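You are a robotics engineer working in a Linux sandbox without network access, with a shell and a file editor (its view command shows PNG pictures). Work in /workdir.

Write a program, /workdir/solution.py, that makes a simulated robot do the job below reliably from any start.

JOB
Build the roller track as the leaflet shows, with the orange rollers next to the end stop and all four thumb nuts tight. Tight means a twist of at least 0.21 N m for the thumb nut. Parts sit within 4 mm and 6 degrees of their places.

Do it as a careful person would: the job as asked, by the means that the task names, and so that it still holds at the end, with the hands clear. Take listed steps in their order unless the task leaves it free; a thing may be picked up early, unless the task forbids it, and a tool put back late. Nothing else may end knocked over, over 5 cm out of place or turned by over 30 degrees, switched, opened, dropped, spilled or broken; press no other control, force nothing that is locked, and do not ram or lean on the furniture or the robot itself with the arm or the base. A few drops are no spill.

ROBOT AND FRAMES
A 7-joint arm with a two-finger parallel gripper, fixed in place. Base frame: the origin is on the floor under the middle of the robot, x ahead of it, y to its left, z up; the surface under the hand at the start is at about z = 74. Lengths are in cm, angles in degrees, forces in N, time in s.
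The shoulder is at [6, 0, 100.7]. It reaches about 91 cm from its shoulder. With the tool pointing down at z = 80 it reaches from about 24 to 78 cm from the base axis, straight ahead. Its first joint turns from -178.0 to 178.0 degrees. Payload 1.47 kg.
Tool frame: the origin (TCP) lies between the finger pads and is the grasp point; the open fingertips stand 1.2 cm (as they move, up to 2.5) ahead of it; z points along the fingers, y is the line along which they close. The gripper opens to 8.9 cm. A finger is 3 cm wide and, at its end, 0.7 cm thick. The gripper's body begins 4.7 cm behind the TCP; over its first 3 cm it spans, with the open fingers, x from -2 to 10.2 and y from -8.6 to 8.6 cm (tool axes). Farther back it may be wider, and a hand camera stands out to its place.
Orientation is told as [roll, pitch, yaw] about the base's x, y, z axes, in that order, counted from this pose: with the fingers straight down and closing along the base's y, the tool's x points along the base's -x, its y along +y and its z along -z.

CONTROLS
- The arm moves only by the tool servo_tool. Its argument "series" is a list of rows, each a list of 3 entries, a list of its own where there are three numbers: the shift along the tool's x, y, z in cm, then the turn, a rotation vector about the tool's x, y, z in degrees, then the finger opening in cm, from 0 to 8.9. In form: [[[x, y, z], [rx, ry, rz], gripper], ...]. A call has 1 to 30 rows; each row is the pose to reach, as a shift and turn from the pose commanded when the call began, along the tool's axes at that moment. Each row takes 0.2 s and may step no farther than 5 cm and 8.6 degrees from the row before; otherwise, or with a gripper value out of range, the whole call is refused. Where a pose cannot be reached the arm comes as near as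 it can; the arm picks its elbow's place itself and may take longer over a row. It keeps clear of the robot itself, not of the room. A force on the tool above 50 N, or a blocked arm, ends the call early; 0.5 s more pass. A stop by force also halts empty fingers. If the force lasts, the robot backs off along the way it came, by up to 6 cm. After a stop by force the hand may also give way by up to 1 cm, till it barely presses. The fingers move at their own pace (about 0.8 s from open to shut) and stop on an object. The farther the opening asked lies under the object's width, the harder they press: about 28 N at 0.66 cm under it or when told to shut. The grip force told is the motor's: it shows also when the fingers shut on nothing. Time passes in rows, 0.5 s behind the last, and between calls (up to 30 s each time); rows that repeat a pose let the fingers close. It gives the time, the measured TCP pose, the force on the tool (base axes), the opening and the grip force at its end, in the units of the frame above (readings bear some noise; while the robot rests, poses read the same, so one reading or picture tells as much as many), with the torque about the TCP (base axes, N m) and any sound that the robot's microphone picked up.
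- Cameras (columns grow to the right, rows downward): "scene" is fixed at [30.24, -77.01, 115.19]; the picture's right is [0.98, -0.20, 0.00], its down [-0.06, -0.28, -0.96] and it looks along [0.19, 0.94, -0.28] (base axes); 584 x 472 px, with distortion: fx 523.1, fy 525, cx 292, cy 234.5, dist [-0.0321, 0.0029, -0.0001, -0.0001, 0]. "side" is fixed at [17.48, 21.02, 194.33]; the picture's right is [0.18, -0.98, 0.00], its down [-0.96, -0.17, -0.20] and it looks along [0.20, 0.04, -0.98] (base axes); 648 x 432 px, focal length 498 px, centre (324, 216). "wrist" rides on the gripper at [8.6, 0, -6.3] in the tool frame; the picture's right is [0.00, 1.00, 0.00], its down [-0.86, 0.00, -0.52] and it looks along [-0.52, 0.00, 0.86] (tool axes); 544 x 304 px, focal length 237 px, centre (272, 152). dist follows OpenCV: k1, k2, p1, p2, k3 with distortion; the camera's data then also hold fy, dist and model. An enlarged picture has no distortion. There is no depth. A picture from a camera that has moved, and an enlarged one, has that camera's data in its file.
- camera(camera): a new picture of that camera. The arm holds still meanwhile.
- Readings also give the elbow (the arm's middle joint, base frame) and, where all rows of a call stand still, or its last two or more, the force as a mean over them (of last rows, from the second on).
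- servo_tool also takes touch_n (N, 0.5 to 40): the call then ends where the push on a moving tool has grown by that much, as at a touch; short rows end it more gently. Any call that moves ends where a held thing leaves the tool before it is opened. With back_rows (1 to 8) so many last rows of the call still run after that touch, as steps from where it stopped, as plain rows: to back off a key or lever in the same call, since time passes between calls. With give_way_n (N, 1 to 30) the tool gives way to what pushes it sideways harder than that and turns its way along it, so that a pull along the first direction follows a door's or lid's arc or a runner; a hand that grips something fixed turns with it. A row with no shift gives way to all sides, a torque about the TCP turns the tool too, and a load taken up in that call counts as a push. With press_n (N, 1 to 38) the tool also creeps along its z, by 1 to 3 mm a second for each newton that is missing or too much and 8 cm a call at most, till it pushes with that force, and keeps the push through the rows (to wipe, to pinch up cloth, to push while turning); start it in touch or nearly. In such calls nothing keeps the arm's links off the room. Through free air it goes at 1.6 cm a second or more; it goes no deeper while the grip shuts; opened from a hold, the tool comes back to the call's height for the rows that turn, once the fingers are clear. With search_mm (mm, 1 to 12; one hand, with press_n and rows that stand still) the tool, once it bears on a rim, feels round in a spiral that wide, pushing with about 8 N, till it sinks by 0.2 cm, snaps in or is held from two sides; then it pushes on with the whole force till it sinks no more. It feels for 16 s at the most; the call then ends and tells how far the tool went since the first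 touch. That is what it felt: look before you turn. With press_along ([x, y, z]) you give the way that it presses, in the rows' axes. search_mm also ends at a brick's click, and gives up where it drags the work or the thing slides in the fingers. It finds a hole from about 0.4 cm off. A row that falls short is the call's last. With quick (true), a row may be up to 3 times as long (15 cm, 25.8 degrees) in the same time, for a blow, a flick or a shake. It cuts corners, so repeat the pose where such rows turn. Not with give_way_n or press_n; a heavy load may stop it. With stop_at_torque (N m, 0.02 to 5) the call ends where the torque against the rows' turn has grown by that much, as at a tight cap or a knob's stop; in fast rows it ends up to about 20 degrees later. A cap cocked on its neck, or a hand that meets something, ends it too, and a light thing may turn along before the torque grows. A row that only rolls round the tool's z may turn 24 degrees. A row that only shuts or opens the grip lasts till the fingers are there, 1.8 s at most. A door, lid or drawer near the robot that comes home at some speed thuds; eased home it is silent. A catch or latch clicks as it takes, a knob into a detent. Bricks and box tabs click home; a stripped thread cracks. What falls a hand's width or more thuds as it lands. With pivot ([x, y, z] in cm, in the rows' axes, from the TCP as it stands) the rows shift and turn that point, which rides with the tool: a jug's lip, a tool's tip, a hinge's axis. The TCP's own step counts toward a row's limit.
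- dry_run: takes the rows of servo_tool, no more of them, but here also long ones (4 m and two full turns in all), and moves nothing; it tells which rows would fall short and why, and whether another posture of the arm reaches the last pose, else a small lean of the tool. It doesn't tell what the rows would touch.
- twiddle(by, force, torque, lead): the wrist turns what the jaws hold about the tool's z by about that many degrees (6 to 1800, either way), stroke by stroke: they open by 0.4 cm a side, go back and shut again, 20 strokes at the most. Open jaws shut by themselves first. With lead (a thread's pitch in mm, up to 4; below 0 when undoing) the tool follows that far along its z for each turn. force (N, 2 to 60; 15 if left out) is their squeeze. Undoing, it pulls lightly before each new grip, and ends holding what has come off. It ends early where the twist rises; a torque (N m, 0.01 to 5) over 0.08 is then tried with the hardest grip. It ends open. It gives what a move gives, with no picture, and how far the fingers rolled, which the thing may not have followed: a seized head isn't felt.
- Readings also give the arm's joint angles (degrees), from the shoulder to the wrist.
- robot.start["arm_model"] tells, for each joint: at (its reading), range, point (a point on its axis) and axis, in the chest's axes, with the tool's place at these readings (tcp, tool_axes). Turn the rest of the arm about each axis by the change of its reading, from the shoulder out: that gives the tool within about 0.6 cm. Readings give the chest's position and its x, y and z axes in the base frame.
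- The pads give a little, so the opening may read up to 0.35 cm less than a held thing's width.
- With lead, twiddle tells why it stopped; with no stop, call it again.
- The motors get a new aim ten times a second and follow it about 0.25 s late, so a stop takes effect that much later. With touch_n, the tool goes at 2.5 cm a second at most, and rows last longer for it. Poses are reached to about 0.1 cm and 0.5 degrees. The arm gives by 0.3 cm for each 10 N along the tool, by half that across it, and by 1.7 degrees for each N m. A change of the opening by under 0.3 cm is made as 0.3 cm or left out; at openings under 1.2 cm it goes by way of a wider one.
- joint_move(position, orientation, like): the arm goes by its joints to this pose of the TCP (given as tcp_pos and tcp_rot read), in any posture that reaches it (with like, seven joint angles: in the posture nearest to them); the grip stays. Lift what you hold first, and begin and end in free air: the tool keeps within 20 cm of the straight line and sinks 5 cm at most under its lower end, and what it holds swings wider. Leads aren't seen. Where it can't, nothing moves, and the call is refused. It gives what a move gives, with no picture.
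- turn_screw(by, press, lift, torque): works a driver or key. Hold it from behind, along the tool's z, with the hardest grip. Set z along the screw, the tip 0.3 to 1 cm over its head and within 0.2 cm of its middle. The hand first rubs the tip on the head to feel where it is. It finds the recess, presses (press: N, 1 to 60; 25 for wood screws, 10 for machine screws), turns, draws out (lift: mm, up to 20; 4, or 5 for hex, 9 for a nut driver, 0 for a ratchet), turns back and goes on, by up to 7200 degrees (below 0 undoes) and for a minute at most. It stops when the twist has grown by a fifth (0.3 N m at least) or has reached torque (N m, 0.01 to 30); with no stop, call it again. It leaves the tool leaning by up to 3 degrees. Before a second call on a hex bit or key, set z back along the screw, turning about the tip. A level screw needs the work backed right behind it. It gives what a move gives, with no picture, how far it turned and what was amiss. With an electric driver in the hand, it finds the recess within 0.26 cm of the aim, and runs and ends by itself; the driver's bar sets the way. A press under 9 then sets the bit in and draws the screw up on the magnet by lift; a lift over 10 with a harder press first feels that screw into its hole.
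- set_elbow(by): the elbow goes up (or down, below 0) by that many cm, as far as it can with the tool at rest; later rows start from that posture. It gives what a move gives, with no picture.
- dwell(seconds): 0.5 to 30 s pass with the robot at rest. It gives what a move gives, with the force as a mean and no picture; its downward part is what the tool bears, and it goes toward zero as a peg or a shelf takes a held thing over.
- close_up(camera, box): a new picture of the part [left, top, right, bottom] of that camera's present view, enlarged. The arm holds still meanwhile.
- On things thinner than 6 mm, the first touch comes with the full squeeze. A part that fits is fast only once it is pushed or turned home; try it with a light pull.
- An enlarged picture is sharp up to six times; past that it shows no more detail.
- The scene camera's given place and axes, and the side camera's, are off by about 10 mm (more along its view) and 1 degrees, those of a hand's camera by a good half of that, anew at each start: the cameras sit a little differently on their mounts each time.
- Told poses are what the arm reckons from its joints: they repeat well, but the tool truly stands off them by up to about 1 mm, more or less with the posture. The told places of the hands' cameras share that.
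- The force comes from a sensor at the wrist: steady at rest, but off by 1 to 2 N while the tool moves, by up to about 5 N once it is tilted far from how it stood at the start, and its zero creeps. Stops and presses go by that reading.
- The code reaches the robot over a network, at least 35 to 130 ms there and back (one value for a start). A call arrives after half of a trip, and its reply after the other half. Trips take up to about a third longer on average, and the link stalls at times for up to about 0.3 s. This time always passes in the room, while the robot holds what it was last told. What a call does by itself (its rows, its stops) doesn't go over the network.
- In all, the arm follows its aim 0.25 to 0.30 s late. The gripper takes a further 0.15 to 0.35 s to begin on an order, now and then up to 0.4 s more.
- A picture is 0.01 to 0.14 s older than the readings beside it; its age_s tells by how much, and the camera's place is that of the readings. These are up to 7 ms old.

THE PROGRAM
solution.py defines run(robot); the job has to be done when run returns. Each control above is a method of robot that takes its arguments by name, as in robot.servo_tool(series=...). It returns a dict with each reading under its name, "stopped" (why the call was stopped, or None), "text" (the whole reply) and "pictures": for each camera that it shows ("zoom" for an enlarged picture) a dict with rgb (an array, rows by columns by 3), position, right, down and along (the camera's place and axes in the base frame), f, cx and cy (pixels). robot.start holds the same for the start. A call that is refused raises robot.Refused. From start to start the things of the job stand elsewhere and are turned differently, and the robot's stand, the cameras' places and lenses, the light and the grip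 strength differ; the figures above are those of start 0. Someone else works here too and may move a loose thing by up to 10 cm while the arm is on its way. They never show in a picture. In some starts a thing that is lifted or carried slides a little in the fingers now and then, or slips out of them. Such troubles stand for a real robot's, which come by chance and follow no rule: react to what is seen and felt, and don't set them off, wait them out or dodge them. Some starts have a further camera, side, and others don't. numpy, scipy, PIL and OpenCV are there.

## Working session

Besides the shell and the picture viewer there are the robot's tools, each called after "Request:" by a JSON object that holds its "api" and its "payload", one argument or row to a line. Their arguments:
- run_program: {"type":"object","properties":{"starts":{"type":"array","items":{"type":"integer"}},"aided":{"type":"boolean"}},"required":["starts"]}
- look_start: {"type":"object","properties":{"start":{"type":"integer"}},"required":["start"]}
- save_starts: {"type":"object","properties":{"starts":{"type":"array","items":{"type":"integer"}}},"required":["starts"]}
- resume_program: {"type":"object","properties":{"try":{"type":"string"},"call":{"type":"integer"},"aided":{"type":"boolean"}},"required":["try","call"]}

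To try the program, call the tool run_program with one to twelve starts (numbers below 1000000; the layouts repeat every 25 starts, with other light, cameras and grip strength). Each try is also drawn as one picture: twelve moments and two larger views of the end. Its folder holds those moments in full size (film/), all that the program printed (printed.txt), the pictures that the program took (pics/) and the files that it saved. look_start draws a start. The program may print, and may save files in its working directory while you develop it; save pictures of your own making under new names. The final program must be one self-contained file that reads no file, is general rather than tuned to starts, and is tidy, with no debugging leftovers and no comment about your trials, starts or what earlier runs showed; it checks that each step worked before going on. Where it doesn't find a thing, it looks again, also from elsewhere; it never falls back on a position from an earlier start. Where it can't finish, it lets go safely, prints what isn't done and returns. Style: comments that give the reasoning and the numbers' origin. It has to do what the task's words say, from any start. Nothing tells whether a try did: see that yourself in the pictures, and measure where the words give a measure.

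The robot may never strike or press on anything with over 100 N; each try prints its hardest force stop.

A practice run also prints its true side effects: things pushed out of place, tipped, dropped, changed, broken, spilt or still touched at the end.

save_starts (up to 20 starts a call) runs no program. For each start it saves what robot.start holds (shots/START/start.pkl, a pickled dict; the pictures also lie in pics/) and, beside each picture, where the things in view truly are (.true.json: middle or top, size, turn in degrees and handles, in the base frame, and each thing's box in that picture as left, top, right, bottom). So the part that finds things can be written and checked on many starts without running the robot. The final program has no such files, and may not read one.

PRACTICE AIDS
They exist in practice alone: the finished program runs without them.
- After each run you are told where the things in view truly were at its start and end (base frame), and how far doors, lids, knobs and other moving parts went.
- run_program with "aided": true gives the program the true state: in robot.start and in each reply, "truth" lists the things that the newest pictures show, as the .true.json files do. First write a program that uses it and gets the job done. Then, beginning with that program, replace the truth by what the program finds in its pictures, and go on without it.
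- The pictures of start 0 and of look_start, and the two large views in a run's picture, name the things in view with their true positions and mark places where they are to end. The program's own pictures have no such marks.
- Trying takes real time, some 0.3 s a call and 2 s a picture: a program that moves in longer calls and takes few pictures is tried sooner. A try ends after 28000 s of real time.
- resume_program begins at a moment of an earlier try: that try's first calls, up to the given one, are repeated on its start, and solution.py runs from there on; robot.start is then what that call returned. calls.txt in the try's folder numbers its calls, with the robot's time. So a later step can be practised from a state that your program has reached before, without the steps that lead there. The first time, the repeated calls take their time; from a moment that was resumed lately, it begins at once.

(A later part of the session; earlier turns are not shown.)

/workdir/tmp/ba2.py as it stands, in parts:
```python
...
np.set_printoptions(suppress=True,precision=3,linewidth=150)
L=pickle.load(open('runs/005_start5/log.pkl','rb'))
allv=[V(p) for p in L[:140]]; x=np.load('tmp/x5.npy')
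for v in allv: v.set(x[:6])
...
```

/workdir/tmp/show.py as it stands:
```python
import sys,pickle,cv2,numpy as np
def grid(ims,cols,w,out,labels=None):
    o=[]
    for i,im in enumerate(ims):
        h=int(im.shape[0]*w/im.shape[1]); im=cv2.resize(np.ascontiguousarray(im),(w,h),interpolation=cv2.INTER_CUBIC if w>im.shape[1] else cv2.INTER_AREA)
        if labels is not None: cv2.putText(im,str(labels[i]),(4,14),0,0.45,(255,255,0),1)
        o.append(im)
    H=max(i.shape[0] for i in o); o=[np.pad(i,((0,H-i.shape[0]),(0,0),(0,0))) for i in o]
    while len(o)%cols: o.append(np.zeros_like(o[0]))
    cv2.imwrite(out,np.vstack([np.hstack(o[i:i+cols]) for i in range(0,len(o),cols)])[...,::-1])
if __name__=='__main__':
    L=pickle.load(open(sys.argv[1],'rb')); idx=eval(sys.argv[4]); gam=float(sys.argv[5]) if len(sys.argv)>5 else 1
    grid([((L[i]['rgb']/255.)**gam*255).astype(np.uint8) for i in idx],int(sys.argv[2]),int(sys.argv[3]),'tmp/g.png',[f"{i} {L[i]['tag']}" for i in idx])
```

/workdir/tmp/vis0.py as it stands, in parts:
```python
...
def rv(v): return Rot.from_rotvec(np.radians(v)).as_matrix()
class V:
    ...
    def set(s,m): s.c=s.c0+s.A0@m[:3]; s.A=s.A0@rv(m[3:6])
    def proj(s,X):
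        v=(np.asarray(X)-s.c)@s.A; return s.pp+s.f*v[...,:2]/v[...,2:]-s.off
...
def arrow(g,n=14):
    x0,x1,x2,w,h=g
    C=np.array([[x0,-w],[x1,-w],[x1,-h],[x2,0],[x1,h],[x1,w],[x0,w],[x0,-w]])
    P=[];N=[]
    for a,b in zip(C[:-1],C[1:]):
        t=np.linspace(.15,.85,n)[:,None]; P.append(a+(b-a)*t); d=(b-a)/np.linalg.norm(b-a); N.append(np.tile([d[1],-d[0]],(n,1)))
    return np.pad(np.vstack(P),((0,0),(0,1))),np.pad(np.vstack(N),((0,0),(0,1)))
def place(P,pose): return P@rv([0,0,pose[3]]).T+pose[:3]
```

View /workdir/tmp/g.png

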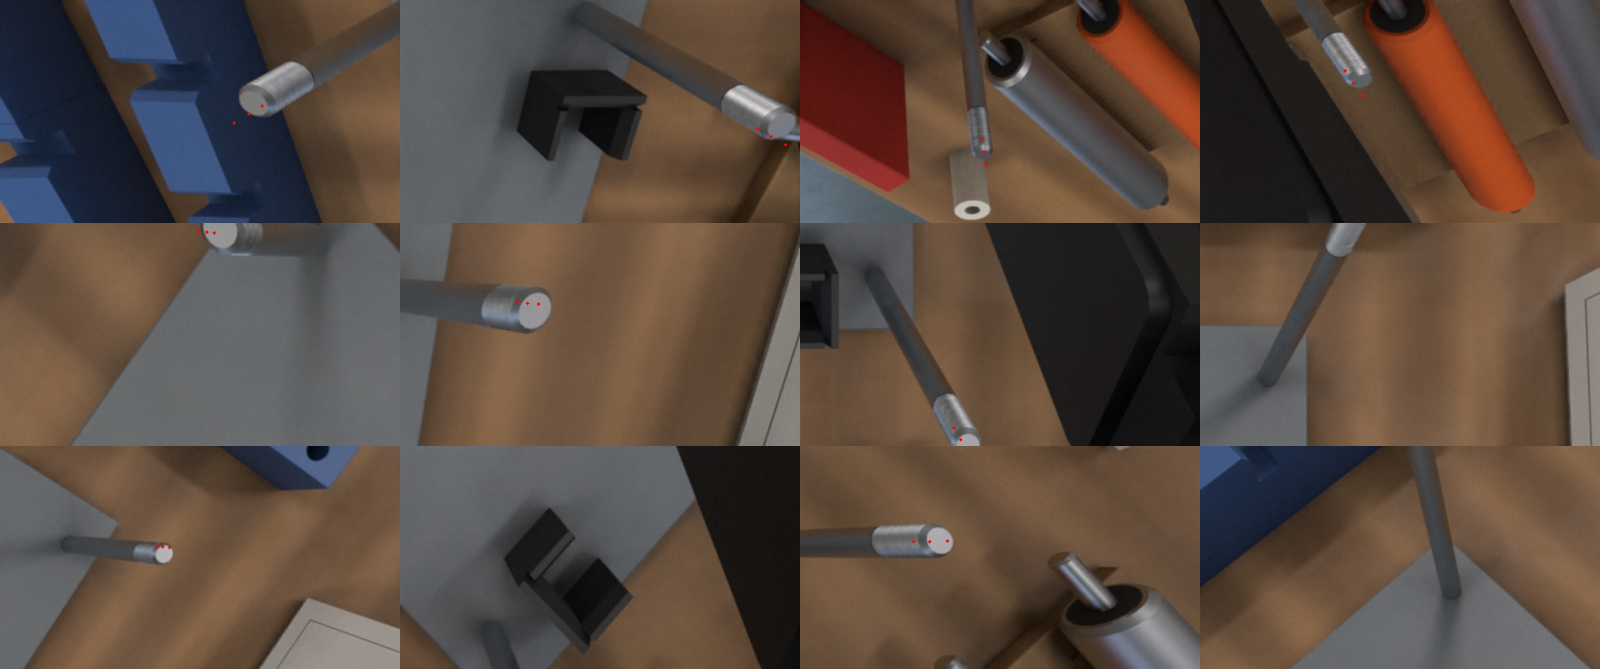

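```bash
cd /workdir; cat > tmp/rect.py <<'EOF'
import sys; sys.path.insert(0,'tmp')
from vis0 import *
from show import grid
def ortho(v,pose,x0,x1,y0,y1,z,ppc=80,gam=.5,step=.5):
    xs=np.arange(x0,x1,1/ppc); ys=np.arange(y1,y0,-1/ppc); X,Y=np.meshgrid(xs,ys)
    uv=v.proj(place(np.stack([X,Y,0*X+z],-1),pose)).astype(np.float32)
    im=cv2.remap(v.rgb,uv[...,0],uv[...,1],cv2.INTER_CUBIC); im=((im/255.)**gam*255).astype(np.uint8)
    for x in np.arange(np.ceil(x0/step)*step,x1,step):
        for y in np.arange(np.ceil(y0/step)*step,y1,step):
            cv2.circle(im,(int(round((x-x0)*ppc)),int(round((y1-y)*ppc))),1,(0,255,0),-1)
    for x in range(int(np.ceil(x0)),int(x1)+1): cv2.putText(im,str(x),(int((x-x0)*ppc)-6,im.shape[0]-4),0,.4,(255,255,0),1)
    for y in range(int(np.ceil(y0)),int(y1)+1): cv2.putText(im,str(y),(2,int((y1-y)*ppc)+4),0,.4,(255,255,0),1)
    return im
if __name__=='__main__':
    L=pickle.load(open('runs/005_start5/log.pkl','rb'))
    allv=[V(p) for p in L[:140]]; x=np.load('tmp/x5.npy')
    for v in allv: v.set(x[:6])
    pose=x[6:10].copy(); pose[:3]=place(np.array([1.985,0,0]),pose)
    ims=[];lab=[]
    for i in (8,18,38,68):
        for z in (0,2.5,3.0):
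            ims.append(ortho(allv[i],pose,12.5,17.5,3,8,z)); lab.append(f'{i} z{z}')
    grid([ims[i*3+k] for k in range(3) for i in range(4)],4,400,'tmp/g.png',[lab[i*3+k] for k in range(3) for i in range(4)])
EOF
python3 tmp/rect.py
```

```text
(no output)
```

View /workdir/tmp/g.png

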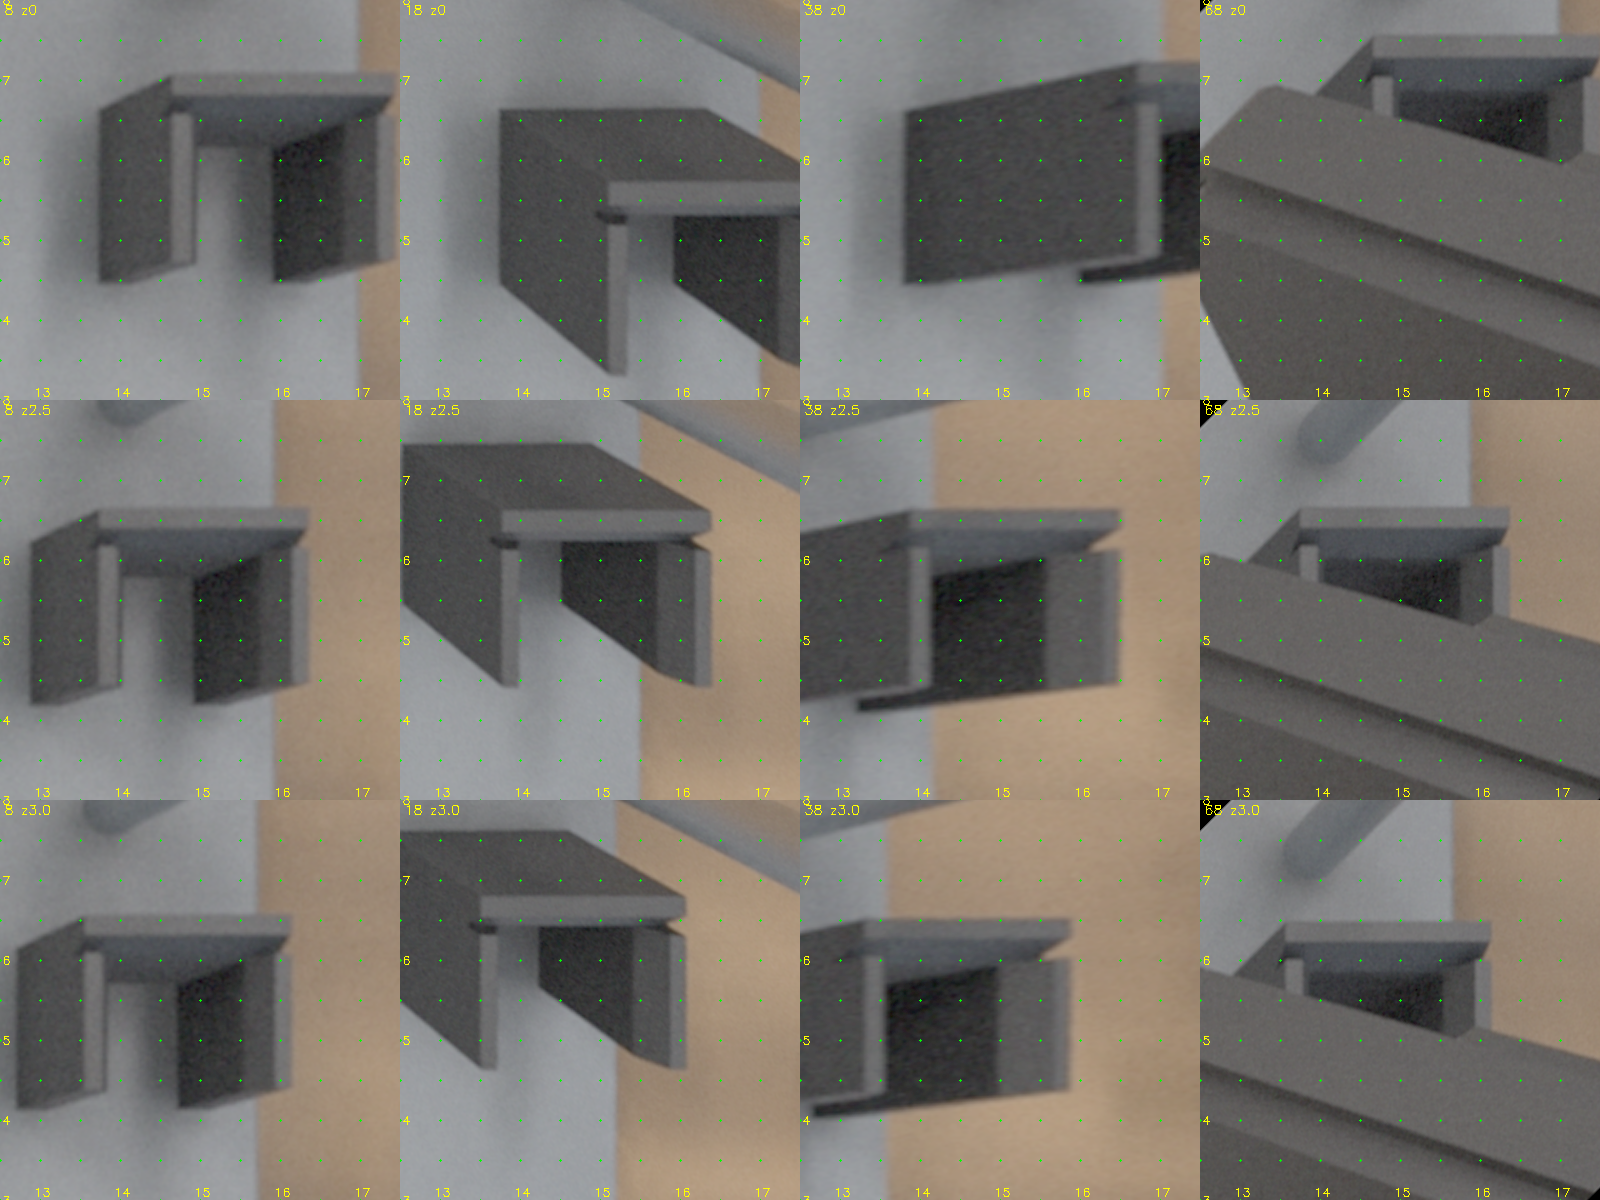

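```bash
cd /workdir; cat > tmp/rect2.py <<'EOF'
import sys; sys.path.insert(0,'tmp')
from rect import *
np.set_printoptions(suppress=True,precision=3,linewidth=150)
L=pickle.load(open('runs/004_start5/log.pkl','rb')); x=np.load('tmp/x5.npy')
A=[V(p) for p in L]
for v in A: v.set(x[:6])
print([(i,v.tag) for i,v in enumerate(A)])
a=ortho(A[5],np.array([55.8,20.2,0,1]),-17,17,-2,2,77.6,46,1,1)
b=ortho(A[5],np.array([63.1,14.7,0,-2]),-17,17,-2,2,77.6,46,1,1)
c=ortho(A[13],np.array([62,-39,0,82]),-17,17,-3,3,76.15,46,1,1)
d=np.hstack([ortho(A[6],np.array([55.8,20.2,0,1]),-5,-0,-2,2,77.6,92,.7,.5),ortho(A[8],np.array([55.8,20.2,0,1]),-17,-12,-2,2,77.6,92,.7,.5)]); d=np.pad(d,((0,0),(0,a.shape[1]-d.shape[1]),(0,0)))
L2=pickle.load(open('runs/005_start5/log.pkl','rb'))
e=np.hstack([cv2.resize(((L2[i]['rgb']/255.)**.5*255).astype(np.uint8),(391,218)) for i in (140,143,146,149)]);f=np.hstack([cv2.resize(((L2[i]['rgb']/255.)**.5*255).astype(np.uint8),(391,218)) for i in (152,153,155,158)])
cv2.imwrite('tmp/g.png',np.vstack([a,b,c,d,e,f])[...,::-1])
EOF
python3 tmp/rect2.py
```

```text
[(0, 'top'), (1, 'top2'), (2, 'hand'), (3, 'top'), (4, 'top'), (5, 'rail'), (6, 'railend'), (7, 'rail'), (8, 'railend'), (9, 'nut'), (10, 'sleeve'), (11, 'hand'), (12, 'plate'), (13, 'rollers'), (14, 'rollers'), (15, 'rollers'), (16, 'rail'), (17, 'rail')]
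```

View /workdir/tmp/g.png

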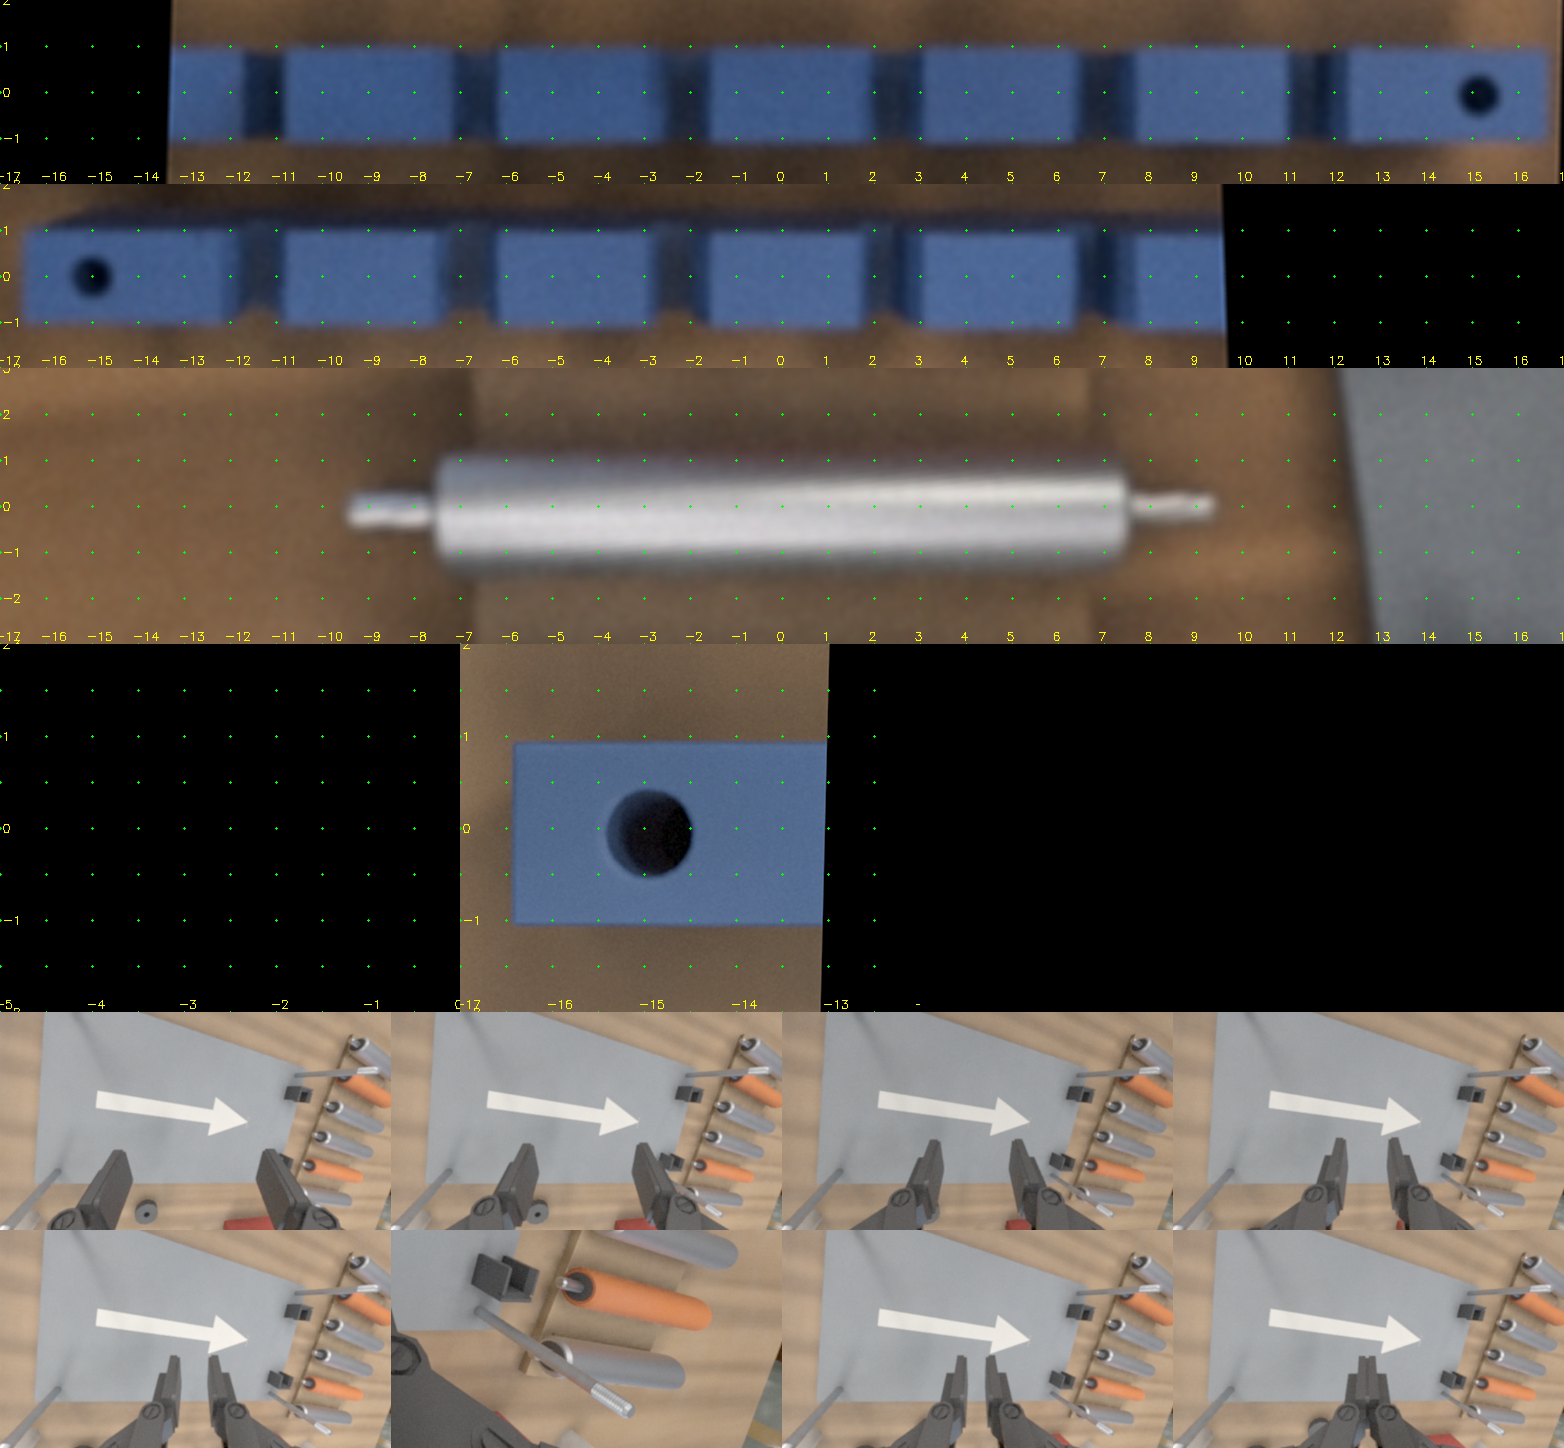

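```bash
cd /workdir; cat > tmp/col.py <<'EOF'
import sys; sys.path.insert(0,'tmp')
from vis0 import *
import json,glob
np.set_printoptions(suppress=True,precision=2,linewidth=170)
s=pickle.load(open('shots/5/start.pkl','rb')); M=s['arm_model']
def fk(q):
    R=np.eye(3);p=np.zeros(3)
    for a,pt,d in zip(M['axis'],M['point'],np.array(q)-M['at']):
        Q=rv(np.array(a)*d); p=p+R@(np.array(pt)-Q@pt); R=R@Q
    return R@M['tcp']+p+s['chest position']
L=pickle.load(open('runs/005_start5/log.pkl','rb'))
print('fk err',np.array([np.linalg.norm(fk(l['q'])-l['tcp_pos']) for l in L[:140:10]]))
P=np.array(M['point']);print(np.linalg.norm(P[3]-P[1]),np.linalg.norm(P[4]-P[3]),P[6]-P[5],P[6]-M['tcp'])
for i in range(12):
    s=pickle.load(open(f'shots/{i}/start.pkl','rb')); out=[]
    p=s['pictures']['wrist']; p['tag']=''; v=V(p)
    hsv=cv2.cvtColor(v.rgb.astype(np.float32)/255,cv2.COLOR_RGB2HSV)
    for nm,m in dict(wood=(hsv[...,0]>20)&(hsv[...,0]<36)&(hsv[...,1]>.3)&(hsv[...,1]<.7),yel=(hsv[...,0]>38)&(hsv[...,0]<60)&(hsv[...,1]>.65),blue=(hsv[...,0]>200)&(hsv[...,0]<240)&(hsv[...,1]>.4),org=(hsv[...,0]>10)&(hsv[...,0]<22)&(hsv[...,1]>.72),red=((hsv[...,0]>350)|(hsv[...,0]<9))&(hsv[...,1]>.55),white=(hsv[...,1]<.2)&(hsv[...,2]>.72),grey=(hsv[...,1]<.15)&(hsv[...,2]>.38)&(hsv[...,2]<.6)).items():
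        m=cv2.erode(m.astype(np.uint8),np.ones((3,3)))>0
        if m.sum()>10: out.append('%s %d/%.2f/%.2f'%(nm,*np.median(hsv[m],0)))
    print(i,' '.join(out))
EOF
python3 tmp/col.py
```

```text
fk err [0.06 0.03 0.04 0.08 0.05 0.06 0.02 0.04 0.05 0.06 0.05 0.05 0.01 0.02]
29.768663053620664 35.123571857087654 [ 4.79 -5.9  -9.7 ] [ 0.    0.   14.98]
0 wood 26/0.45/0.52 yel 40/0.89/0.34 blue 220/0.45/0.31 org 16/0.81/0.61 red 3/0.79/0.49 white 19/0.05/0.75 grey 217/0.08/0.49
1 wood 29/0.42/0.57 yel 42/0.84/0.42 blue 217/0.47/0.65 org 17/0.77/0.69 red 3/0.76/0.52 white 80/0.02/0.76 grey 162/0.06/0.49
2 wood 30/0.39/0.53 yel 45/0.83/0.48 blue 219/0.59/0.35 org 17/0.76/0.74 red 2/0.70/0.49 white 193/0.04/0.79 grey 179/0.09/0.46
3 wood 26/0.45/0.51 yel 43/0.79/0.86 blue 221/0.52/0.26 org 16/0.80/0.63 red 2/0.72/0.51 white 23/0.06/0.73 grey 192/0.05/0.44
4 wood 25/0.48/0.67 yel 44/0.77/0.99 blue 222/0.47/0.36 org 15/0.79/0.78 red 2/0.70/0.68 white 22/0.12/0.96 grey 90/0.04/0.50
5 wood 28/0.44/0.56 yel 40/0.88/0.40 blue 220/0.52/0.30 org 15/0.77/0.49 red 2/0.73/0.48 white 29/0.02/0.89 grey 167/0.07/0.42
6 wood 29/0.40/0.49 yel 45/0.69/0.84 blue 218/0.53/0.56 red 1/0.70/0.41 white 120/0.02/0.85 grey 167/0.08/0.44
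7 wood 28/0.43/0.47 yel 41/0.77/0.47 org 17/0.82/0.08 red 2/0.64/0.67 white 39/0.06/0.84 grey 202/0.06/0.49
8 wood 27/0.49/0.53 yel 41/0.72/0.91 blue 218/0.44/0.49 org 16/0.80/0.53 red 4/0.78/0.36 white 35/0.12/0.86 grey 59/0.08/0.41
9 wood 26/0.43/0.55 yel 42/0.77/0.90 blue 220/0.49/0.35 org 16/0.78/0.67 red 1/0.66/0.67 white 29/0.04/0.88 grey 216/0.06/0.46
10 wood 28/0.46/0.45 blue 220/0.53/0.24 org 16/0.78/0.62 red 2/0.69/0.44 white 39/0.07/0.89 grey 204/0.04/0.48
11 wood 26/0.47/0.49 yel 41/0.74/0.82 blue 219/0.47/0.54 org 16/0.80/0.55 red 4/0.81/0.38 white 29/0.11/0.85 grey 220/0.03/0.44
```

```bash
mkdir -p /workdir/src; cd /workdir/src; cat > a_geom.py <<'EOF'
"""Builds the roller track in the leaflet's order: rails, steel rollers, orange rollers,
end stop, sleeves, guide bars, thumb nuts.

Everything is measured with the wrist camera.  Its mount is first calibrated on the base
plate; then each part is found by colour, located by fitting its edges, measured again in
the fingers just before it goes in, and checked by touch and by sight once it is in.
Lengths are in cm, angles in degrees, forces in N, torques in N m.
"""
import itertools

import cv2
import numpy as np
from scipy.ndimage import gaussian_filter1d
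from scipy.optimize import least_squares
from scipy.spatial.transform import Rotation

X, Y, Z = np.eye(3)
inv = np.linalg.inv
norm = np.linalg.norm


class Trouble(Exception):
    """A step went wrong in a way that a fresh look and another go may mend."""


# ---------------------------------------------------------------- poses (4 x 4 matrices)

def rot(vector):
    return Rotation.from_rotvec(np.array(vector, float), degrees=True).as_matrix()


def rotvec(matrix):
    return Rotation.from_matrix(matrix).as_rotvec(degrees=True)


def frame(place=(0, 0, 0), axes=np.eye(3)):
    pose = np.eye(4)
    pose[:3, :3], pose[:3, 3] = axes, place
    return pose


def shifted(pose, by):
    return frame(pose[:3, 3] + by, pose[:3, :3])


def apply(pose, points):
    return np.asarray(points, float) @ pose[:3, :3].T + pose[:3, 3]


def unit(vectors):
    return vectors / np.maximum(norm(vectors, axis=-1, keepdims=True), 1e-9)


def wrap(angle):
    return (angle + 180) % 360 - 180


def bearing(vector):
    return np.degrees(np.arctan2(vector[1], vector[0]))


def angle_between(a, b):
    return np.degrees(np.arccos(np.clip(unit(a) @ unit(b), -1, 1)))


def gap(a, b):
    """Distance and angle between two poses."""
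    return norm(a[:3, 3] - b[:3, 3]), norm(rotvec(a[:3, :3].T @ b[:3, :3]))


def tool_axes(heading, pitch=0.0, roll=0.0):
    """Fingers down and the camera's side towards `heading`; pitch swings the fingers
    towards that side, roll swings them to its left."""
    return rot(Z * heading) @ rot(X * roll) @ rot(-Y * pitch) @ np.diag([1.0, -1, -1])


# ---------------------------------------------------------------- boxes: (pose, half sizes)

def box(x0, x1, y0, y1, z0, z1):
    low, high = np.array([x0, y0, z0], float), np.array([x1, y1, z1], float)
    return frame((low + high) / 2), abs(high - low) / 2


def placed(pose, boxes):
    return [(pose @ own, half) for own, half in boxes]


def skin(boxes, step=0.7):
    """Points all over the faces of the boxes."""
    points = []
    for pose, half in boxes:
        grid = np.meshgrid(*[np.linspace(-h, h, int(np.ceil(2 * h / step)) + 1) for h in half])
        grid = np.stack(grid, -1).reshape(-1, 3)
        points.append(apply(pose, grid[(abs(grid) > half - 1e-6).any(1)]))
    return np.vstack(points)


def clearance(points, boxes, enough=3.0):
    """The least distance from the points to the boxes (below 0 inside), up to `enough`."""
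    least = enough
    middle = (points.min(0) + points.max(0)) / 2
    radius = norm(points - middle, axis=1).max()
    for pose, half in boxes:
        if norm(np.maximum(abs((middle - pose[:3, 3]) @ pose[:3, :3]) - half, 0)) < radius + least:
            out = abs((points - pose[:3, 3]) @ pose[:3, :3]) - half
            least = min(least, (norm(np.maximum(out, 0), axis=1) + np.minimum(out.max(1), 0)).min())
    return least


def hidden(points, eye, boxes):
    """Which of the points have one of the boxes between them and the eye."""
    result = np.zeros(len(points), bool)
    for pose, half in boxes:
        start = (eye - pose[:3, 3]) @ pose[:3, :3]
        way = (points - eye) @ pose[:3, :3] + 1e-12
        a, b = (-half - start) / way, (half - start) / way
        enter, leave = np.minimum(a, b).max(1), np.maximum(a, b).min(1)
        result |= (enter < leave) & (enter < 0.995) & (leave > 0)
    return result

EOF
cat > b_parts.py <<'EOF'

# ---------------------------------------------------------------- the kit and the hand
# All sizes are the kit's own, measured in enlarged pictures.  A part's frame has its origin
# in the part's middle, x along a long part and z up.  The plate's frame lies in the middle
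# of its top face, with x along the arrow.

PLATE_THICKNESS = 0.8
STUD_X, STUD_Y, STUD_HEIGHT = 15.0, 8.5, 9.9
STUDS = [(x, y) for y in (STUD_Y, -STUD_Y) for x in (-STUD_X, STUD_X)]
SLOTS = 4.6 * (np.arange(6) - 2.5)
RAIL_HEIGHT, SLEEVE_HEIGHT, BAR_HEIGHT, NUT_HEIGHT, STOP_HEIGHT = 3.6, 3.0, 1.6, 1.6, 6.2
ROLLER_RADIUS, ROLLER_AXIS_HEIGHT = 1.35, 2.9
TRAY_THICKNESS = 0.8
ARROW = [(-12, -0.9), (2, -0.9), (2, -2.7), (8, 0), (2, 2.7), (2, 0.9), (-12, 0.9)]


class Shape:
    """The edges by which a thing is located, as sample points with their tangents and the
    normals of the two faces that meet there."""

    def __init__(self, half, core):
        self.half = np.array(half, float)
        self.core = [(frame(), np.array(core, float))]  # solid: it hides the edges behind it
        self.samples = np.zeros((0, 4, 3))
        self.cylinders = []

    def add(self, *columns):
        self.samples = np.concatenate([self.samples, np.stack(np.broadcast_arrays(*columns), 1)])

    def line(self, a, b, face, other, count=None):
        a, b = np.array(a, float), np.array(b, float)
        share = np.linspace(0.15, 0.85, count or int(np.clip(norm(b - a), 6, 24)))
        self.add(a + share[:, None] * (b - a), unit(b - a), face, other)

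    def circle(self, middle, face, radius, rim=False, count=24):
        """A circle on a face: a hole's mouth, or with `rim` the end of a cylinder."""
        angle = np.linspace(0, 2 * np.pi, count, endpoint=False)[:, None]
        out = np.cos(angle) * Y + np.sin(angle) * np.cross(face, Y)
        self.add(middle + radius * out, np.cross(face, out), face, out if rim else face)

    def block(self, middle=(0, 0, 0), top=True):
        for along in range(3):
            for i, j in itertools.product((-1, 1), repeat=2):
                face, other = i * np.eye(3)[along - 1], j * np.eye(3)[along - 2]
                if top or max(face[2], other[2]) < 1:
                    centre, way = middle + (face + other) * self.half, np.eye(3)[along] * self.half
                    self.line(centre - way, centre + way, face, other)

    def cylinder(self, a, b, radius, count):
        self.cylinders.append((np.array(a, float), np.array(b, float), radius, count))

    def edges(self, pose, eye, screens):
        """Points and tangents of the edges that the eye sees, in the thing's own frame."""
        own_eye = apply(inv(pose), eye)
        point, tangent, face, other = self.samples.transpose(1, 0, 2)
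        sight = unit(own_eye - point)
        facing = np.maximum((face * sight).sum(1), (other * sight).sum(1)) > 0.03
        points, tangents = [point[facing]], [tangent[facing]]
        for a, b, radius, count in self.cylinders:  # a cylinder's outline depends on the eye
            axis = unit(b - a)
            across = own_eye - a - (own_eye - a) @ axis * axis
            if norm(across) > 1.5 * radius:
                sine = radius / norm(across)
                for side in (-1, 1):
                    out = sine * unit(across) + side * np.sqrt(1 - sine ** 2) * np.cross(axis, unit(across))
                    points.append(a + np.linspace(0.1, 0.9, count)[:, None] * (b - a) + radius * out)
                    tangents.append(np.tile(axis, (count, 1)))
        points, tangents = np.vstack(points), np.vstack(tangents)
        seen = ~hidden(apply(pose, points), eye, list(screens) + placed(pose, self.core))
        return points[seen], tangents[seen]


def plate_shape():
    shape = Shape((17, 10, PLATE_THICKNESS / 2), (0, 0, 0))
    shape.block(middle=-Z * PLATE_THICKNESS / 2)
    for a, b in zip(ARROW, ARROW[1:] + ARROW[:1]):
        shape.line((*a, 0.02), (*b, 0.02), Z, Z, count=20)
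    for x, y in STUDS:
        shape.cylinder((x, y, 0), (x, y, STUD_HEIGHT), 0.4, 12)
    return shape


def rail_shape():
    top = RAIL_HEIGHT / 2
    shape = Shape((16.5, 1.0, top), (16.4, 0.9, 0.6))
    shape.block(top=False)
    # The top is a row of teeth; with its chamfers a slot is 1.4 wide.
    for a, b in zip([-16.5, *(SLOTS + 0.7)], [*(SLOTS - 0.7), 16.5]):
        for side in (-1, 1):
            shape.line((a, side, top), (b, side, top), Z, side * Y)
        for x in (a, b):
            shape.line((x, -1, top), (x, 1, top), Z, Z)
    for x, face in itertools.product((-STUD_X, STUD_X), (Z, -Z)):
        shape.circle(x * X + top * face, face, 0.46)
    return shape


def bar_shape():
    shape = Shape((16.5, 1.1, BAR_HEIGHT / 2), (16.4, 1.0, 0.7))
    shape.block()
    for x, face in itertools.product((-STUD_X, STUD_X), (Z, -Z)):
        shape.circle(x * X + BAR_HEIGHT / 2 * face, face, 0.46)
    return shape


def stop_shape():
    shape = Shape((6.0, 0.8, STOP_HEIGHT / 2), (5.9, 0.7, 3.0))
    shape.block()
    return shape


def roller_shape():
    shape = Shape((9.3, ROLLER_RADIUS, ROLLER_RADIUS), (7.2, 0.9, 0.9))
    shape.cylinder(-7.15 * X, 7.15 * X, ROLLER_RADIUS, 20)
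    for end in (X, -X):
        shape.circle(7.15 * end, end, ROLLER_RADIUS, rim=True)
        shape.circle(7.35 * end, end, 1.0)  # the black bearing
        shape.cylinder(7.4 * end, 9.2 * end, 0.35, 6)  # the axle
        shape.circle(9.25 * end, end, 0.33, rim=True, count=12)
    return shape


def ring_shape(radius, height, bore):
    shape = Shape((radius, radius, height / 2), (0.65 * radius, 0.65 * radius, height / 2 - 0.1))
    shape.cylinder(-Z * height / 2, Z * height / 2, radius, 8)
    for face in (Z, -Z):
        shape.circle(face * height / 2, face, radius, rim=True, count=32)
        shape.circle(face * height / 2, face, bore)
    return shape


PLATE = plate_shape()
SHAPES = {'rail': rail_shape(), 'steel roller': roller_shape(), 'orange roller': roller_shape(),
          'end stop': stop_shape(), 'sleeve': ring_shape(1.0, SLEEVE_HEIGHT, 0.44),
          'bar': bar_shape(), 'nut': ring_shape(1.47, NUT_HEIGHT, 0.42)}
COUNTS = {'rail': 2, 'steel roller': 4, 'orange roller': 2, 'end stop': 1, 'sleeve': 4,
          'bar': 2, 'nut': 4}
RINGS = ('sleeve', 'nut')
ROLLERS = ('steel roller', 'orange roller')


def fingertip(opening):
    """How far the tips stand ahead of the TCP: the fingers swing on links 5.5 long."""
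    return np.sqrt(5.5 ** 2 - (opening / 2 - 0.9) ** 2) - 3.0


def finger_boxes(opening):
    tip, boxes = fingertip(opening), []
    for side in (-1, 1):
        pad = side * opening / 2
        boxes += [box(-1.55, 1.55, pad, pad + side * 0.7, tip - 1.0, tip),
                  box(-1.55, 1.55, pad, pad + side * 1.1, tip - 3.2, tip - 1.0),
                  box(-1.6, 1.6, pad, pad + side * 2.2, tip - 5.0, tip - 3.2),
                  box(-1.6, 1.6, pad, pad + side * 3.3, tip - 7.5, tip - 5.0)]
    return boxes


HAND = [box(-2.4, 2.4, -4.3, 4.3, -7.0, -4.7), box(-3.8, 3.8, -5.3, 5.3, -15.0, -7.0),
        box(7.0, 10.3, -1.4, 1.4, -8.5, -4.7),  # the camera
        box(3.0, 8.6, -0.7, 0.7, -12.0, -7.5),  # its stalk
        box(-6.8, -3.0, -2.2, 2.2, -12.0, -6.8),  # the box on the other side
        box(-5.0, 5.0, -5.0, 5.0, -28.0, -15.0)]  # the wrist

EOF
cat > c_vision.py <<'EOF'

# ---------------------------------------------------------------- seeing

class View:
    """An enlarged wrist picture (these have no distortion) and where it was taken."""

    def __init__(self, picture, mount, tool_to_camera, opening):
        self.rgb = picture['rgb'].astype(np.float32)
        self.size = np.array(self.rgb.shape[1::-1])
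        self.focal = picture['f']
        self.centre = np.array([picture['cx'], picture['cy']]) - 0.5  # told from the pixel's corner
        self.told = camera_pose(picture)
        self.tool = self.told @ inv(tool_to_camera)
        self.fingers = placed(self.tool, finger_boxes(opening))
        self.correct(mount)

    def correct(self, mount):
        self.pose = self.told @ mount
        self.eye = self.pose[:3, 3]

    def project(self, points):
        local = (points - self.eye) @ self.pose[:3, :3]
        return self.centre + self.focal * local[..., :2] / np.maximum(local[..., 2:], 0.1)

    def inside(self, pixels, margin=0):
        return ((pixels > margin) & (pixels < self.size - 1 - margin)).all(-1)

    def edges(self, shape, pose, screens):
        """The shape's edge points in this picture: in its own frame, in pixels, the
        normals in the picture and the pixels per cm there."""
        own, tangents = shape.edges(pose, self.eye, self.fingers + list(screens))
        points = apply(pose, own)
        pixels = self.project(points)
        way = unit(self.project(apply(pose, own + 0.01 * tangents)) - pixels)
        scale = self.focal / np.maximum((points - self.eye) @ self.pose[:3, 2], 0.1)
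        keep = self.inside(pixels, 4)
        return own[keep], pixels[keep], way[keep, ::-1] * [1, -1], scale[keep]

    def nearest_edges(self, pixels, normals, span):
        """The sharpest change of colour along each normal, nearer ones preferred, and
        whether it stands out from the grain (about 1 level a pixel)."""
        steps = np.arange(-span - 2, span + 2.1, 0.5)
        at = (pixels[:, None] + steps[:, None] * normals[:, None]).astype(np.float32)
        along = (normals[:, None, ::-1] * [1, -1]).astype(np.float32)
        profile = sum(cv2.remap(self.rgb, at + k * along, None, cv2.INTER_LINEAR,
                                borderMode=cv2.BORDER_REPLICATE) for k in (-1.5, 0, 1.5)) / 3
        slope = 2 * norm(gaussian_filter1d(profile, 2, axis=1, order=1, mode='nearest'), axis=2)
        peak = (slope >= np.roll(slope, 1, 1)) & (slope > np.roll(slope, -1, 1)) & (abs(steps) <= span)
        merit = peak * np.sqrt(slope) * np.exp(-(steps / span) ** 2)
        best, row = np.clip(merit.argmax(1), 1, len(steps) - 2), np.arange(len(pixels))
        a, b, c = slope[row, best - 1], slope[row, best], slope[row, best + 1]
        offset = steps[best] + 0.25 * np.clip((a - c) / np.minimum(a - 2 * b + c, -1e-6), -1, 1)
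        return pixels + offset[:, None] * normals, peak[row, best] & (b > 2.5)


def camera_pose(picture):
    axes = np.array([picture['right'], picture['down'], picture['along']], float).T
    return frame(picture['position'], Rotation.from_matrix(axes).as_matrix())


class Matches:
    """Edge points of a shape paired with the edges found near them in one view."""

    def __init__(self, view, shape, pose, span, screens=()):
        own, pixels, normals, scale = view.edges(shape, pose, screens)
        self.view, self.expected, found = view, len(own), np.zeros(len(own), bool)
        if len(own):
            pixels, found = view.nearest_edges(pixels, normals, max(2.5, span * np.median(scale)))
        self.own, self.pixels, self.normals, self.scale = own[found], pixels[found], normals[found], scale[found]

    def misses(self, pose):
        """How far, in cm, the model's edges lie from those found."""
        return ((self.view.project(apply(pose, self.own)) - self.pixels) * self.normals).sum(1) / self.scale


def varied(pose, axes, change):
    """The pose after a shift along and a turn about the given axes (six numbers)."""
    return frame(pose[:3, 3] + axes @ change[:3], rot(axes @ change[3:]) @ pose[:3, :3])


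def search(shape, pose, views, spans, axes=np.eye(3), screens=(), step=0.12):
    """The pose on a grid (within +-spans) whose edges lie best on the pictures' edges."""
    lever = np.radians(max(shape.half.max() * 0.7, 2.0))
    counts = np.ceil(np.array(spans) * np.repeat([1, lever], 3) / step).astype(int)
    ranges = [np.linspace(-s, s, 2 * n + 1) for s, n in zip(spans, counts)]
    shifts, turns = (np.array(list(itertools.product(*r))) for r in (ranges[:3], ranges[3:]))
    score = np.zeros((len(turns), len(shifts)))
    for view in views:
        own, _, normals, scale = view.edges(shape, pose, screens)
        if len(own) < 5:
            continue
        shrink = min(1.0, 1.5 / (step * np.median(scale)))  # a grid step becomes 1.5 pixels
        small = cv2.resize(view.rgb, None, fx=shrink, fy=shrink, interpolation=cv2.INTER_AREA)
        small = cv2.GaussianBlur(small, (0, 0), 0.7)
        dx, dy = (cv2.Sobel(small, -1, *order) / 8 for order in ((1, 0), (0, 1)))
        # Edge strength across 12 directions, levelled so that a faint edge counts too.
        strength = np.stack([norm(dx * np.cos(a) + dy * np.sin(a), axis=2) for a in np.arange(12) * np.pi / 12])
        strength = np.pad(strength / (strength + 8), ((0, 0), (1, 1), (1, 1)), constant_values=0.2)
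        direction = np.round(np.arctan2(normals[:, 1], normals[:, 0]) * 12 / np.pi).astype(int) % 12
        for k, turn in enumerate(turns):
            points = apply(varied(pose, axes, np.r_[0, 0, 0, turn]), own) + (shifts @ axes.T)[:, None]
            at = np.clip((view.project(points) + 0.5) * shrink + 1, 0, np.array(strength.shape[:0:-1]) - 1).astype(int)
            score[k] += strength[direction, at[..., 1], at[..., 0]].sum(1)
    # Where the pictures cannot tell, the pose stays as it was.
    score *= 1 - 0.01 * norm(shifts, axis=1) - 0.01 * lever * norm(turns, axis=1)[:, None]
    if not score.any():
        return pose
    k, j = np.unravel_index(score.argmax(), score.shape)
    return varied(pose, axes, np.r_[shifts[j], turns[k]])


def refine(shape, pose, views, leeway, axes=np.eye(3), screens=()):
    """Fits the edges to a fraction of a pixel.  `leeway` tells how far each of the six
    freedoms may plausibly be off (0: not at all).  Gives the pose and the share of its
    edge points that were found where it puts them."""
    leeway, first = np.array(leeway, float), pose
    free = np.eye(6)[leeway > 0] * leeway
    change = np.zeros(len(free))
    for span in (0.2, 0.12, 0.07):
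        matches = [Matches(view, shape, pose, span, screens) for view in views]

        def misses(values):
            trial = varied(first, axes, values @ free)
            return np.concatenate([m.misses(trial) for m in matches] + [0.03 * values])

        change = least_squares(misses, change, loss='cauchy', f_scale=span / 3, max_nfev=15).x
        pose = varied(first, axes, change @ free)
    good = sum((abs(m.misses(pose)) < np.maximum(0.04, 0.9 / m.scale)).sum() for m in matches)
    return pose, good / max(sum(m.expected for m in matches), 25)


def calibrate(views, plate, mount):
    """Solves for the camera's true mount and the level plate's pose together."""
    for span in (0.3, 0.15, 0.08):
        matches = [Matches(view, PLATE, plate, span) for view in views]

        def unpack(values):
            new_mount = mount @ frame(values[:3], rot(values[3:6]))
            for view in views:
                view.correct(new_mount)
            return varied(plate, np.eye(3), np.r_[values[6:9], 0, 0, values[9]]), new_mount

        def misses(values):
            trial = unpack(values)[0]
            return np.concatenate([m.misses(trial) for m in matches] + [0.03 * values[:6]])

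        solution = least_squares(misses, np.zeros(10), loss='cauchy', f_scale=span / 3, max_nfev=20)
        plate, mount = unpack(solution.x)
    return plate, mount, np.median(abs(solution.fun))


def colour_mask(view, name):
    """Where the picture has a part's colour.  Hue and saturation hold in light and shade;
    the wood lies at hue 25 to 30 with a saturation of 0.4 to 0.5."""
    hue, saturation, value = cv2.split(cv2.cvtColor(cv2.GaussianBlur(view.rgb, (0, 0), 0.8) / 255, cv2.COLOR_RGB2HSV))
    wood = (abs(hue - 28) < 10) & (abs(saturation - 0.46) < 0.15)
    bright = value / (np.median(value[wood]) if wood.mean() > 0.03 else 0.5)
    masks = {'rail': (abs(hue - 220) < 20) & (saturation > 0.3),
             'bar': (abs(hue - 46) < 10) & (saturation > 0.55),
             'orange roller': (abs(hue - 15.5) < 5.5) & (saturation > 0.63),
             'end stop': (abs(wrap(hue + 1)) < 10) & (saturation > 0.45),
             'steel roller': (saturation < 0.27) & (bright > 0.4),
             'sleeve': (saturation < 0.22) & (bright > 1.15),
             'nut': (saturation < 0.27) & (bright < 0.72)}
    return masks[name].astype(np.float32)


CELL = 0.2  # of the maps seen from above


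class Map:
    """The views' colour masks laid onto a level plane, as if seen from straight above."""

    def __init__(self, views, low, high):
        self.views, self.low = views, np.array(low[:2], float)
        self.grid = np.stack(np.meshgrid(*[np.arange(a, b, CELL) for a, b in zip(low[:2], high[:2])]), -1)

    def of(self, name, height):
        points = np.dstack([self.grid, np.full(self.grid.shape[:2], height)])
        total, weights = np.zeros((2, *self.grid.shape[:2]), np.float32)
        for view in self.views:
            pixels = view.project(points)
            weight = view.inside(pixels) * (unit(view.eye - points)[..., 2] ** 6)  # steep views count most
            free = np.ones(view.rgb.shape[:2], np.float32)
            for finger in view.fingers:
                cv2.fillConvexPoly(free, cv2.convexHull(view.project(skin([finger], 9)).astype(np.int32)), 0)
            pixels = pixels.astype(np.float32)
            weight *= cv2.remap(free, pixels, None, cv2.INTER_NEAREST)
            total += weight * cv2.remap(colour_mask(view, name), pixels, None, cv2.INTER_LINEAR)
            weights += weight
        return total / np.maximum(weights, 1e-6)

    def peaks(self, image, length, width, bore, count):
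        """Places and headings at which a patch of this size (a ring, given a bore) is
        filled and its surroundings are not."""
        reach = int(np.hypot(length, width) / 2 / CELL) + 6
        u, v = np.meshgrid(*[np.arange(-reach, reach + 1) * CELL] * 2)
        best, heading = np.full(image.shape, -1.0), np.zeros(image.shape)
        for angle in [0] if bore else np.arange(0, 180, max(2.5, 60 / length)):
            c, s = np.cos(np.radians(angle)), np.sin(np.radians(angle))
            if bore:
                out = np.maximum(np.hypot(u, v) - width / 2, bore - np.hypot(u, v))
            else:
                out = np.maximum(abs(c * u + s * v) - length / 2, abs(c * v - s * u) - width / 2)
            inner, outer = out < -0.1, (out > 0.2) & (out < 0.9)
            score = cv2.filter2D(image, -1, (inner / inner.sum() - outer / outer.sum()).astype(np.float32),
                                 borderType=cv2.BORDER_REPLICATE)
            heading[score > best] = angle
            best = np.maximum(best, score)
        found = []
        while len(found) < count and best.max() > 0.35:
            at = np.unravel_index(best.argmax(), best.shape)
            found.append((self.grid[at], heading[at]))
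            local = (self.grid - self.grid[at]) @ rot(Z * heading[at])[:2, :2]
            best[(abs(local) < [0.9 * length, 0.9 * width]).all(-1)] = -1
        return found


def find_plate(views, bench):
    """The plate's pose by its white arrow, or None."""
    for view in views:
        plan = Map([view], view.eye - 70, view.eye + 70)
        count, labels = cv2.connectedComponents((plan.of('sleeve', bench + PLATE_THICKNESS) > 0.5).astype(np.uint8))
        for label in np.flatnonzero(abs(np.bincount(labels.ravel()) * CELL ** 2 - 42) < 16):  # the arrow's area
            points = plan.grid[labels == label]
            middle = points.mean(0)
            way = np.linalg.svd(points - middle, full_matrices=False)[2][0]
            along, across = (points - middle) @ way, (points - middle) @ [-way[1], way[0]]
            if abs(np.ptp(along) - 19.5) > 3 or abs(np.ptp(across) - 5.2) > 1.5:
                continue
            way *= np.sign(along[abs(across) > 1.5].mean())  # the barbs lie towards the head
            # The arrow's centre of area lies 1.5 behind the plate's middle.
            pose = frame([*(middle + 1.5 * way), bench + PLATE_THICKNESS], rot(Z * bearing(way)))
            pose, quality = match_plate([view], pose)
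            if quality > 0.45:
                return pose
    return None


def match_plate(views, pose):
    """The plate as these views alone show it, whatever the mount's error."""
    pose = search(PLATE, pose, views, (2.1, 2.1, 1.5, 0, 0, 2), step=0.3)
    pose = search(PLATE, pose, views, (0.3, 0.3, 0.45, 0, 0, 0.6), step=0.15)
    return refine(PLATE, pose, views, (1, 1, 1, 1, 1, 1))


class Part:
    def __init__(self, name, pose):
        self.name, self.pose, self.shape = name, pose, SHAPES[name]
        self.fitted = False  # whether it is in its place on the track

    @property
    def place(self):
        return self.pose[:3, 3]

    def boxes(self, pose=None):
        if self.name in ROLLERS:
            own = [box(-7.35, 7.35, -1.25, 1.25, -1.25, 1.25), box(-9.3, 9.3, -0.35, 0.35, -0.35, 0.35)]
        else:
            own = [(frame(), self.shape.half)]
        return placed(self.pose if pose is None else pose, own)

EOF
cat > /workdir/tmp/t1.py <<'EOF'
import pickle,sys,time
sys.path.insert(0,'tmp'); from show import grid
for f in ('a_geom','b_parts','c_vision'): exec(open(f'src/{f}.py').read())
np.set_printoptions(suppress=True,precision=3,linewidth=170)
for i in range(12):
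    s=pickle.load(open(f'shots/{i}/start.pkl','rb'))
    tool=frame(s['tcp_pos'],np.array(s['arm_model']['tool_axes']).T); M=inv(tool)@camera_pose(s['pictures']['wrist'])
    if i<2: print(M)
    v=View(s['pictures']['wrist'],np.eye(4),M,8.9); t=time.time()
    p=find_plate([v],74); print(i,None if p is None else (p[:3,3],rotvec(p[:3,:3])),time.time()-t)
L=pickle.load(open('runs/005_start5/log.pkl','rb'))
vs=[View(l,np.eye(4),M,8.9) for l in L[:80] if l['tag']=='arrow']
p=find_plate(vs[:1],74); print(p[:3,3],rotvec(p[:3,:3]))
for v in vs:
    t=time.time(); q,k=match_plate([v],p); print(q[:3,3],rotvec(q[:3,:3]),k,time.time()-t)
EOF
cd /workdir; python3 tmp/t1.py
```

```text
[[-0.001 -0.856 -0.518  8.601]
 [ 1.    -0.001  0.     0.016]
 [-0.001 -0.518  0.856 -6.308]
 [ 0.     0.     0.     1.   ]]
0 (array([50.737, 31.749, 75.468]), array([  0.081,  -0.069, -45.07 ])) 1.2346575260162354
[[-0.001 -0.856 -0.517  8.591]
 [ 1.    -0.001 -0.001 -0.009]
 [ 0.    -0.517  0.856 -6.298]
 [ 0.     0.     0.     1.   ]]
1 (array([68.298, -3.842, 75.693]), array([  0.199,  -0.367, -90.182])) 0.8663430213928223
2 None 0.10318875312805176
3 (array([72.471,  6.628, 74.697]), array([ -0.288,   1.083, -89.26 ])) 1.1058142185211182
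4 None 0.11902260780334473
5 None 0.12820219993591309
6 (array([68.375,  0.518, 74.557]), array([ -0.573,  -0.369, -89.879])) 1.0604147911071777
7 (array([51.174, 32.107, 74.964]), array([  0.467,   0.414, -45.073])) 0.8201625347137451
8 (array([63.747,  0.9  , 75.28 ]), array([ -0.55 ,  -0.118, -89.704])) 1.028881549835205
9 (array([62.684, -8.452, 75.17 ]), array([  0.149,   0.164, -90.284])) 1.1197173595428467
10 (array([58.581,  5.746, 74.751]), array([ -0.957,   0.362, -90.546])) 1.2110154628753662
11 (array([ 58.176, -13.175,  74.123]), array([ -0.625,   0.374, -89.56 ])) 1.1053898334503174
[63.928 -8.754 73.692] [  0.012   0.255 -89.72 ]
[63.928 -8.754 73.692] [  0.013   0.257 -89.72 ] 0.8993506493506493 0.729142427444458
[63.358 -8.801 73.653] [  0.01    0.385 -89.835] 0.8301886792452831 0.6437418460845947
[63.215 -9.042 73.636] [ -0.554   0.437 -89.889] 0.9442508710801394 0.5162591934204102
[63.353 -9.278 73.678] [ -1.179   0.053 -89.963] 0.9042553191489362 0.38507509231567383
[63.281 -8.685 73.679] [  0.899  -0.605 -89.764] 0.7849462365591398 0.40062928199768066
[63.343 -9.155 73.633] [ -0.857  -0.23  -89.842] 0.9514925373134329 0.6262755393981934
[63.772 -8.494 73.799] [ -0.235  -0.096 -89.712] 0.8146551724137931 0.5051159858703613
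[64.236 -8.82  73.902] [ -0.082   0.11  -89.631] 0.9468085106382979 0.5843386650085449
```

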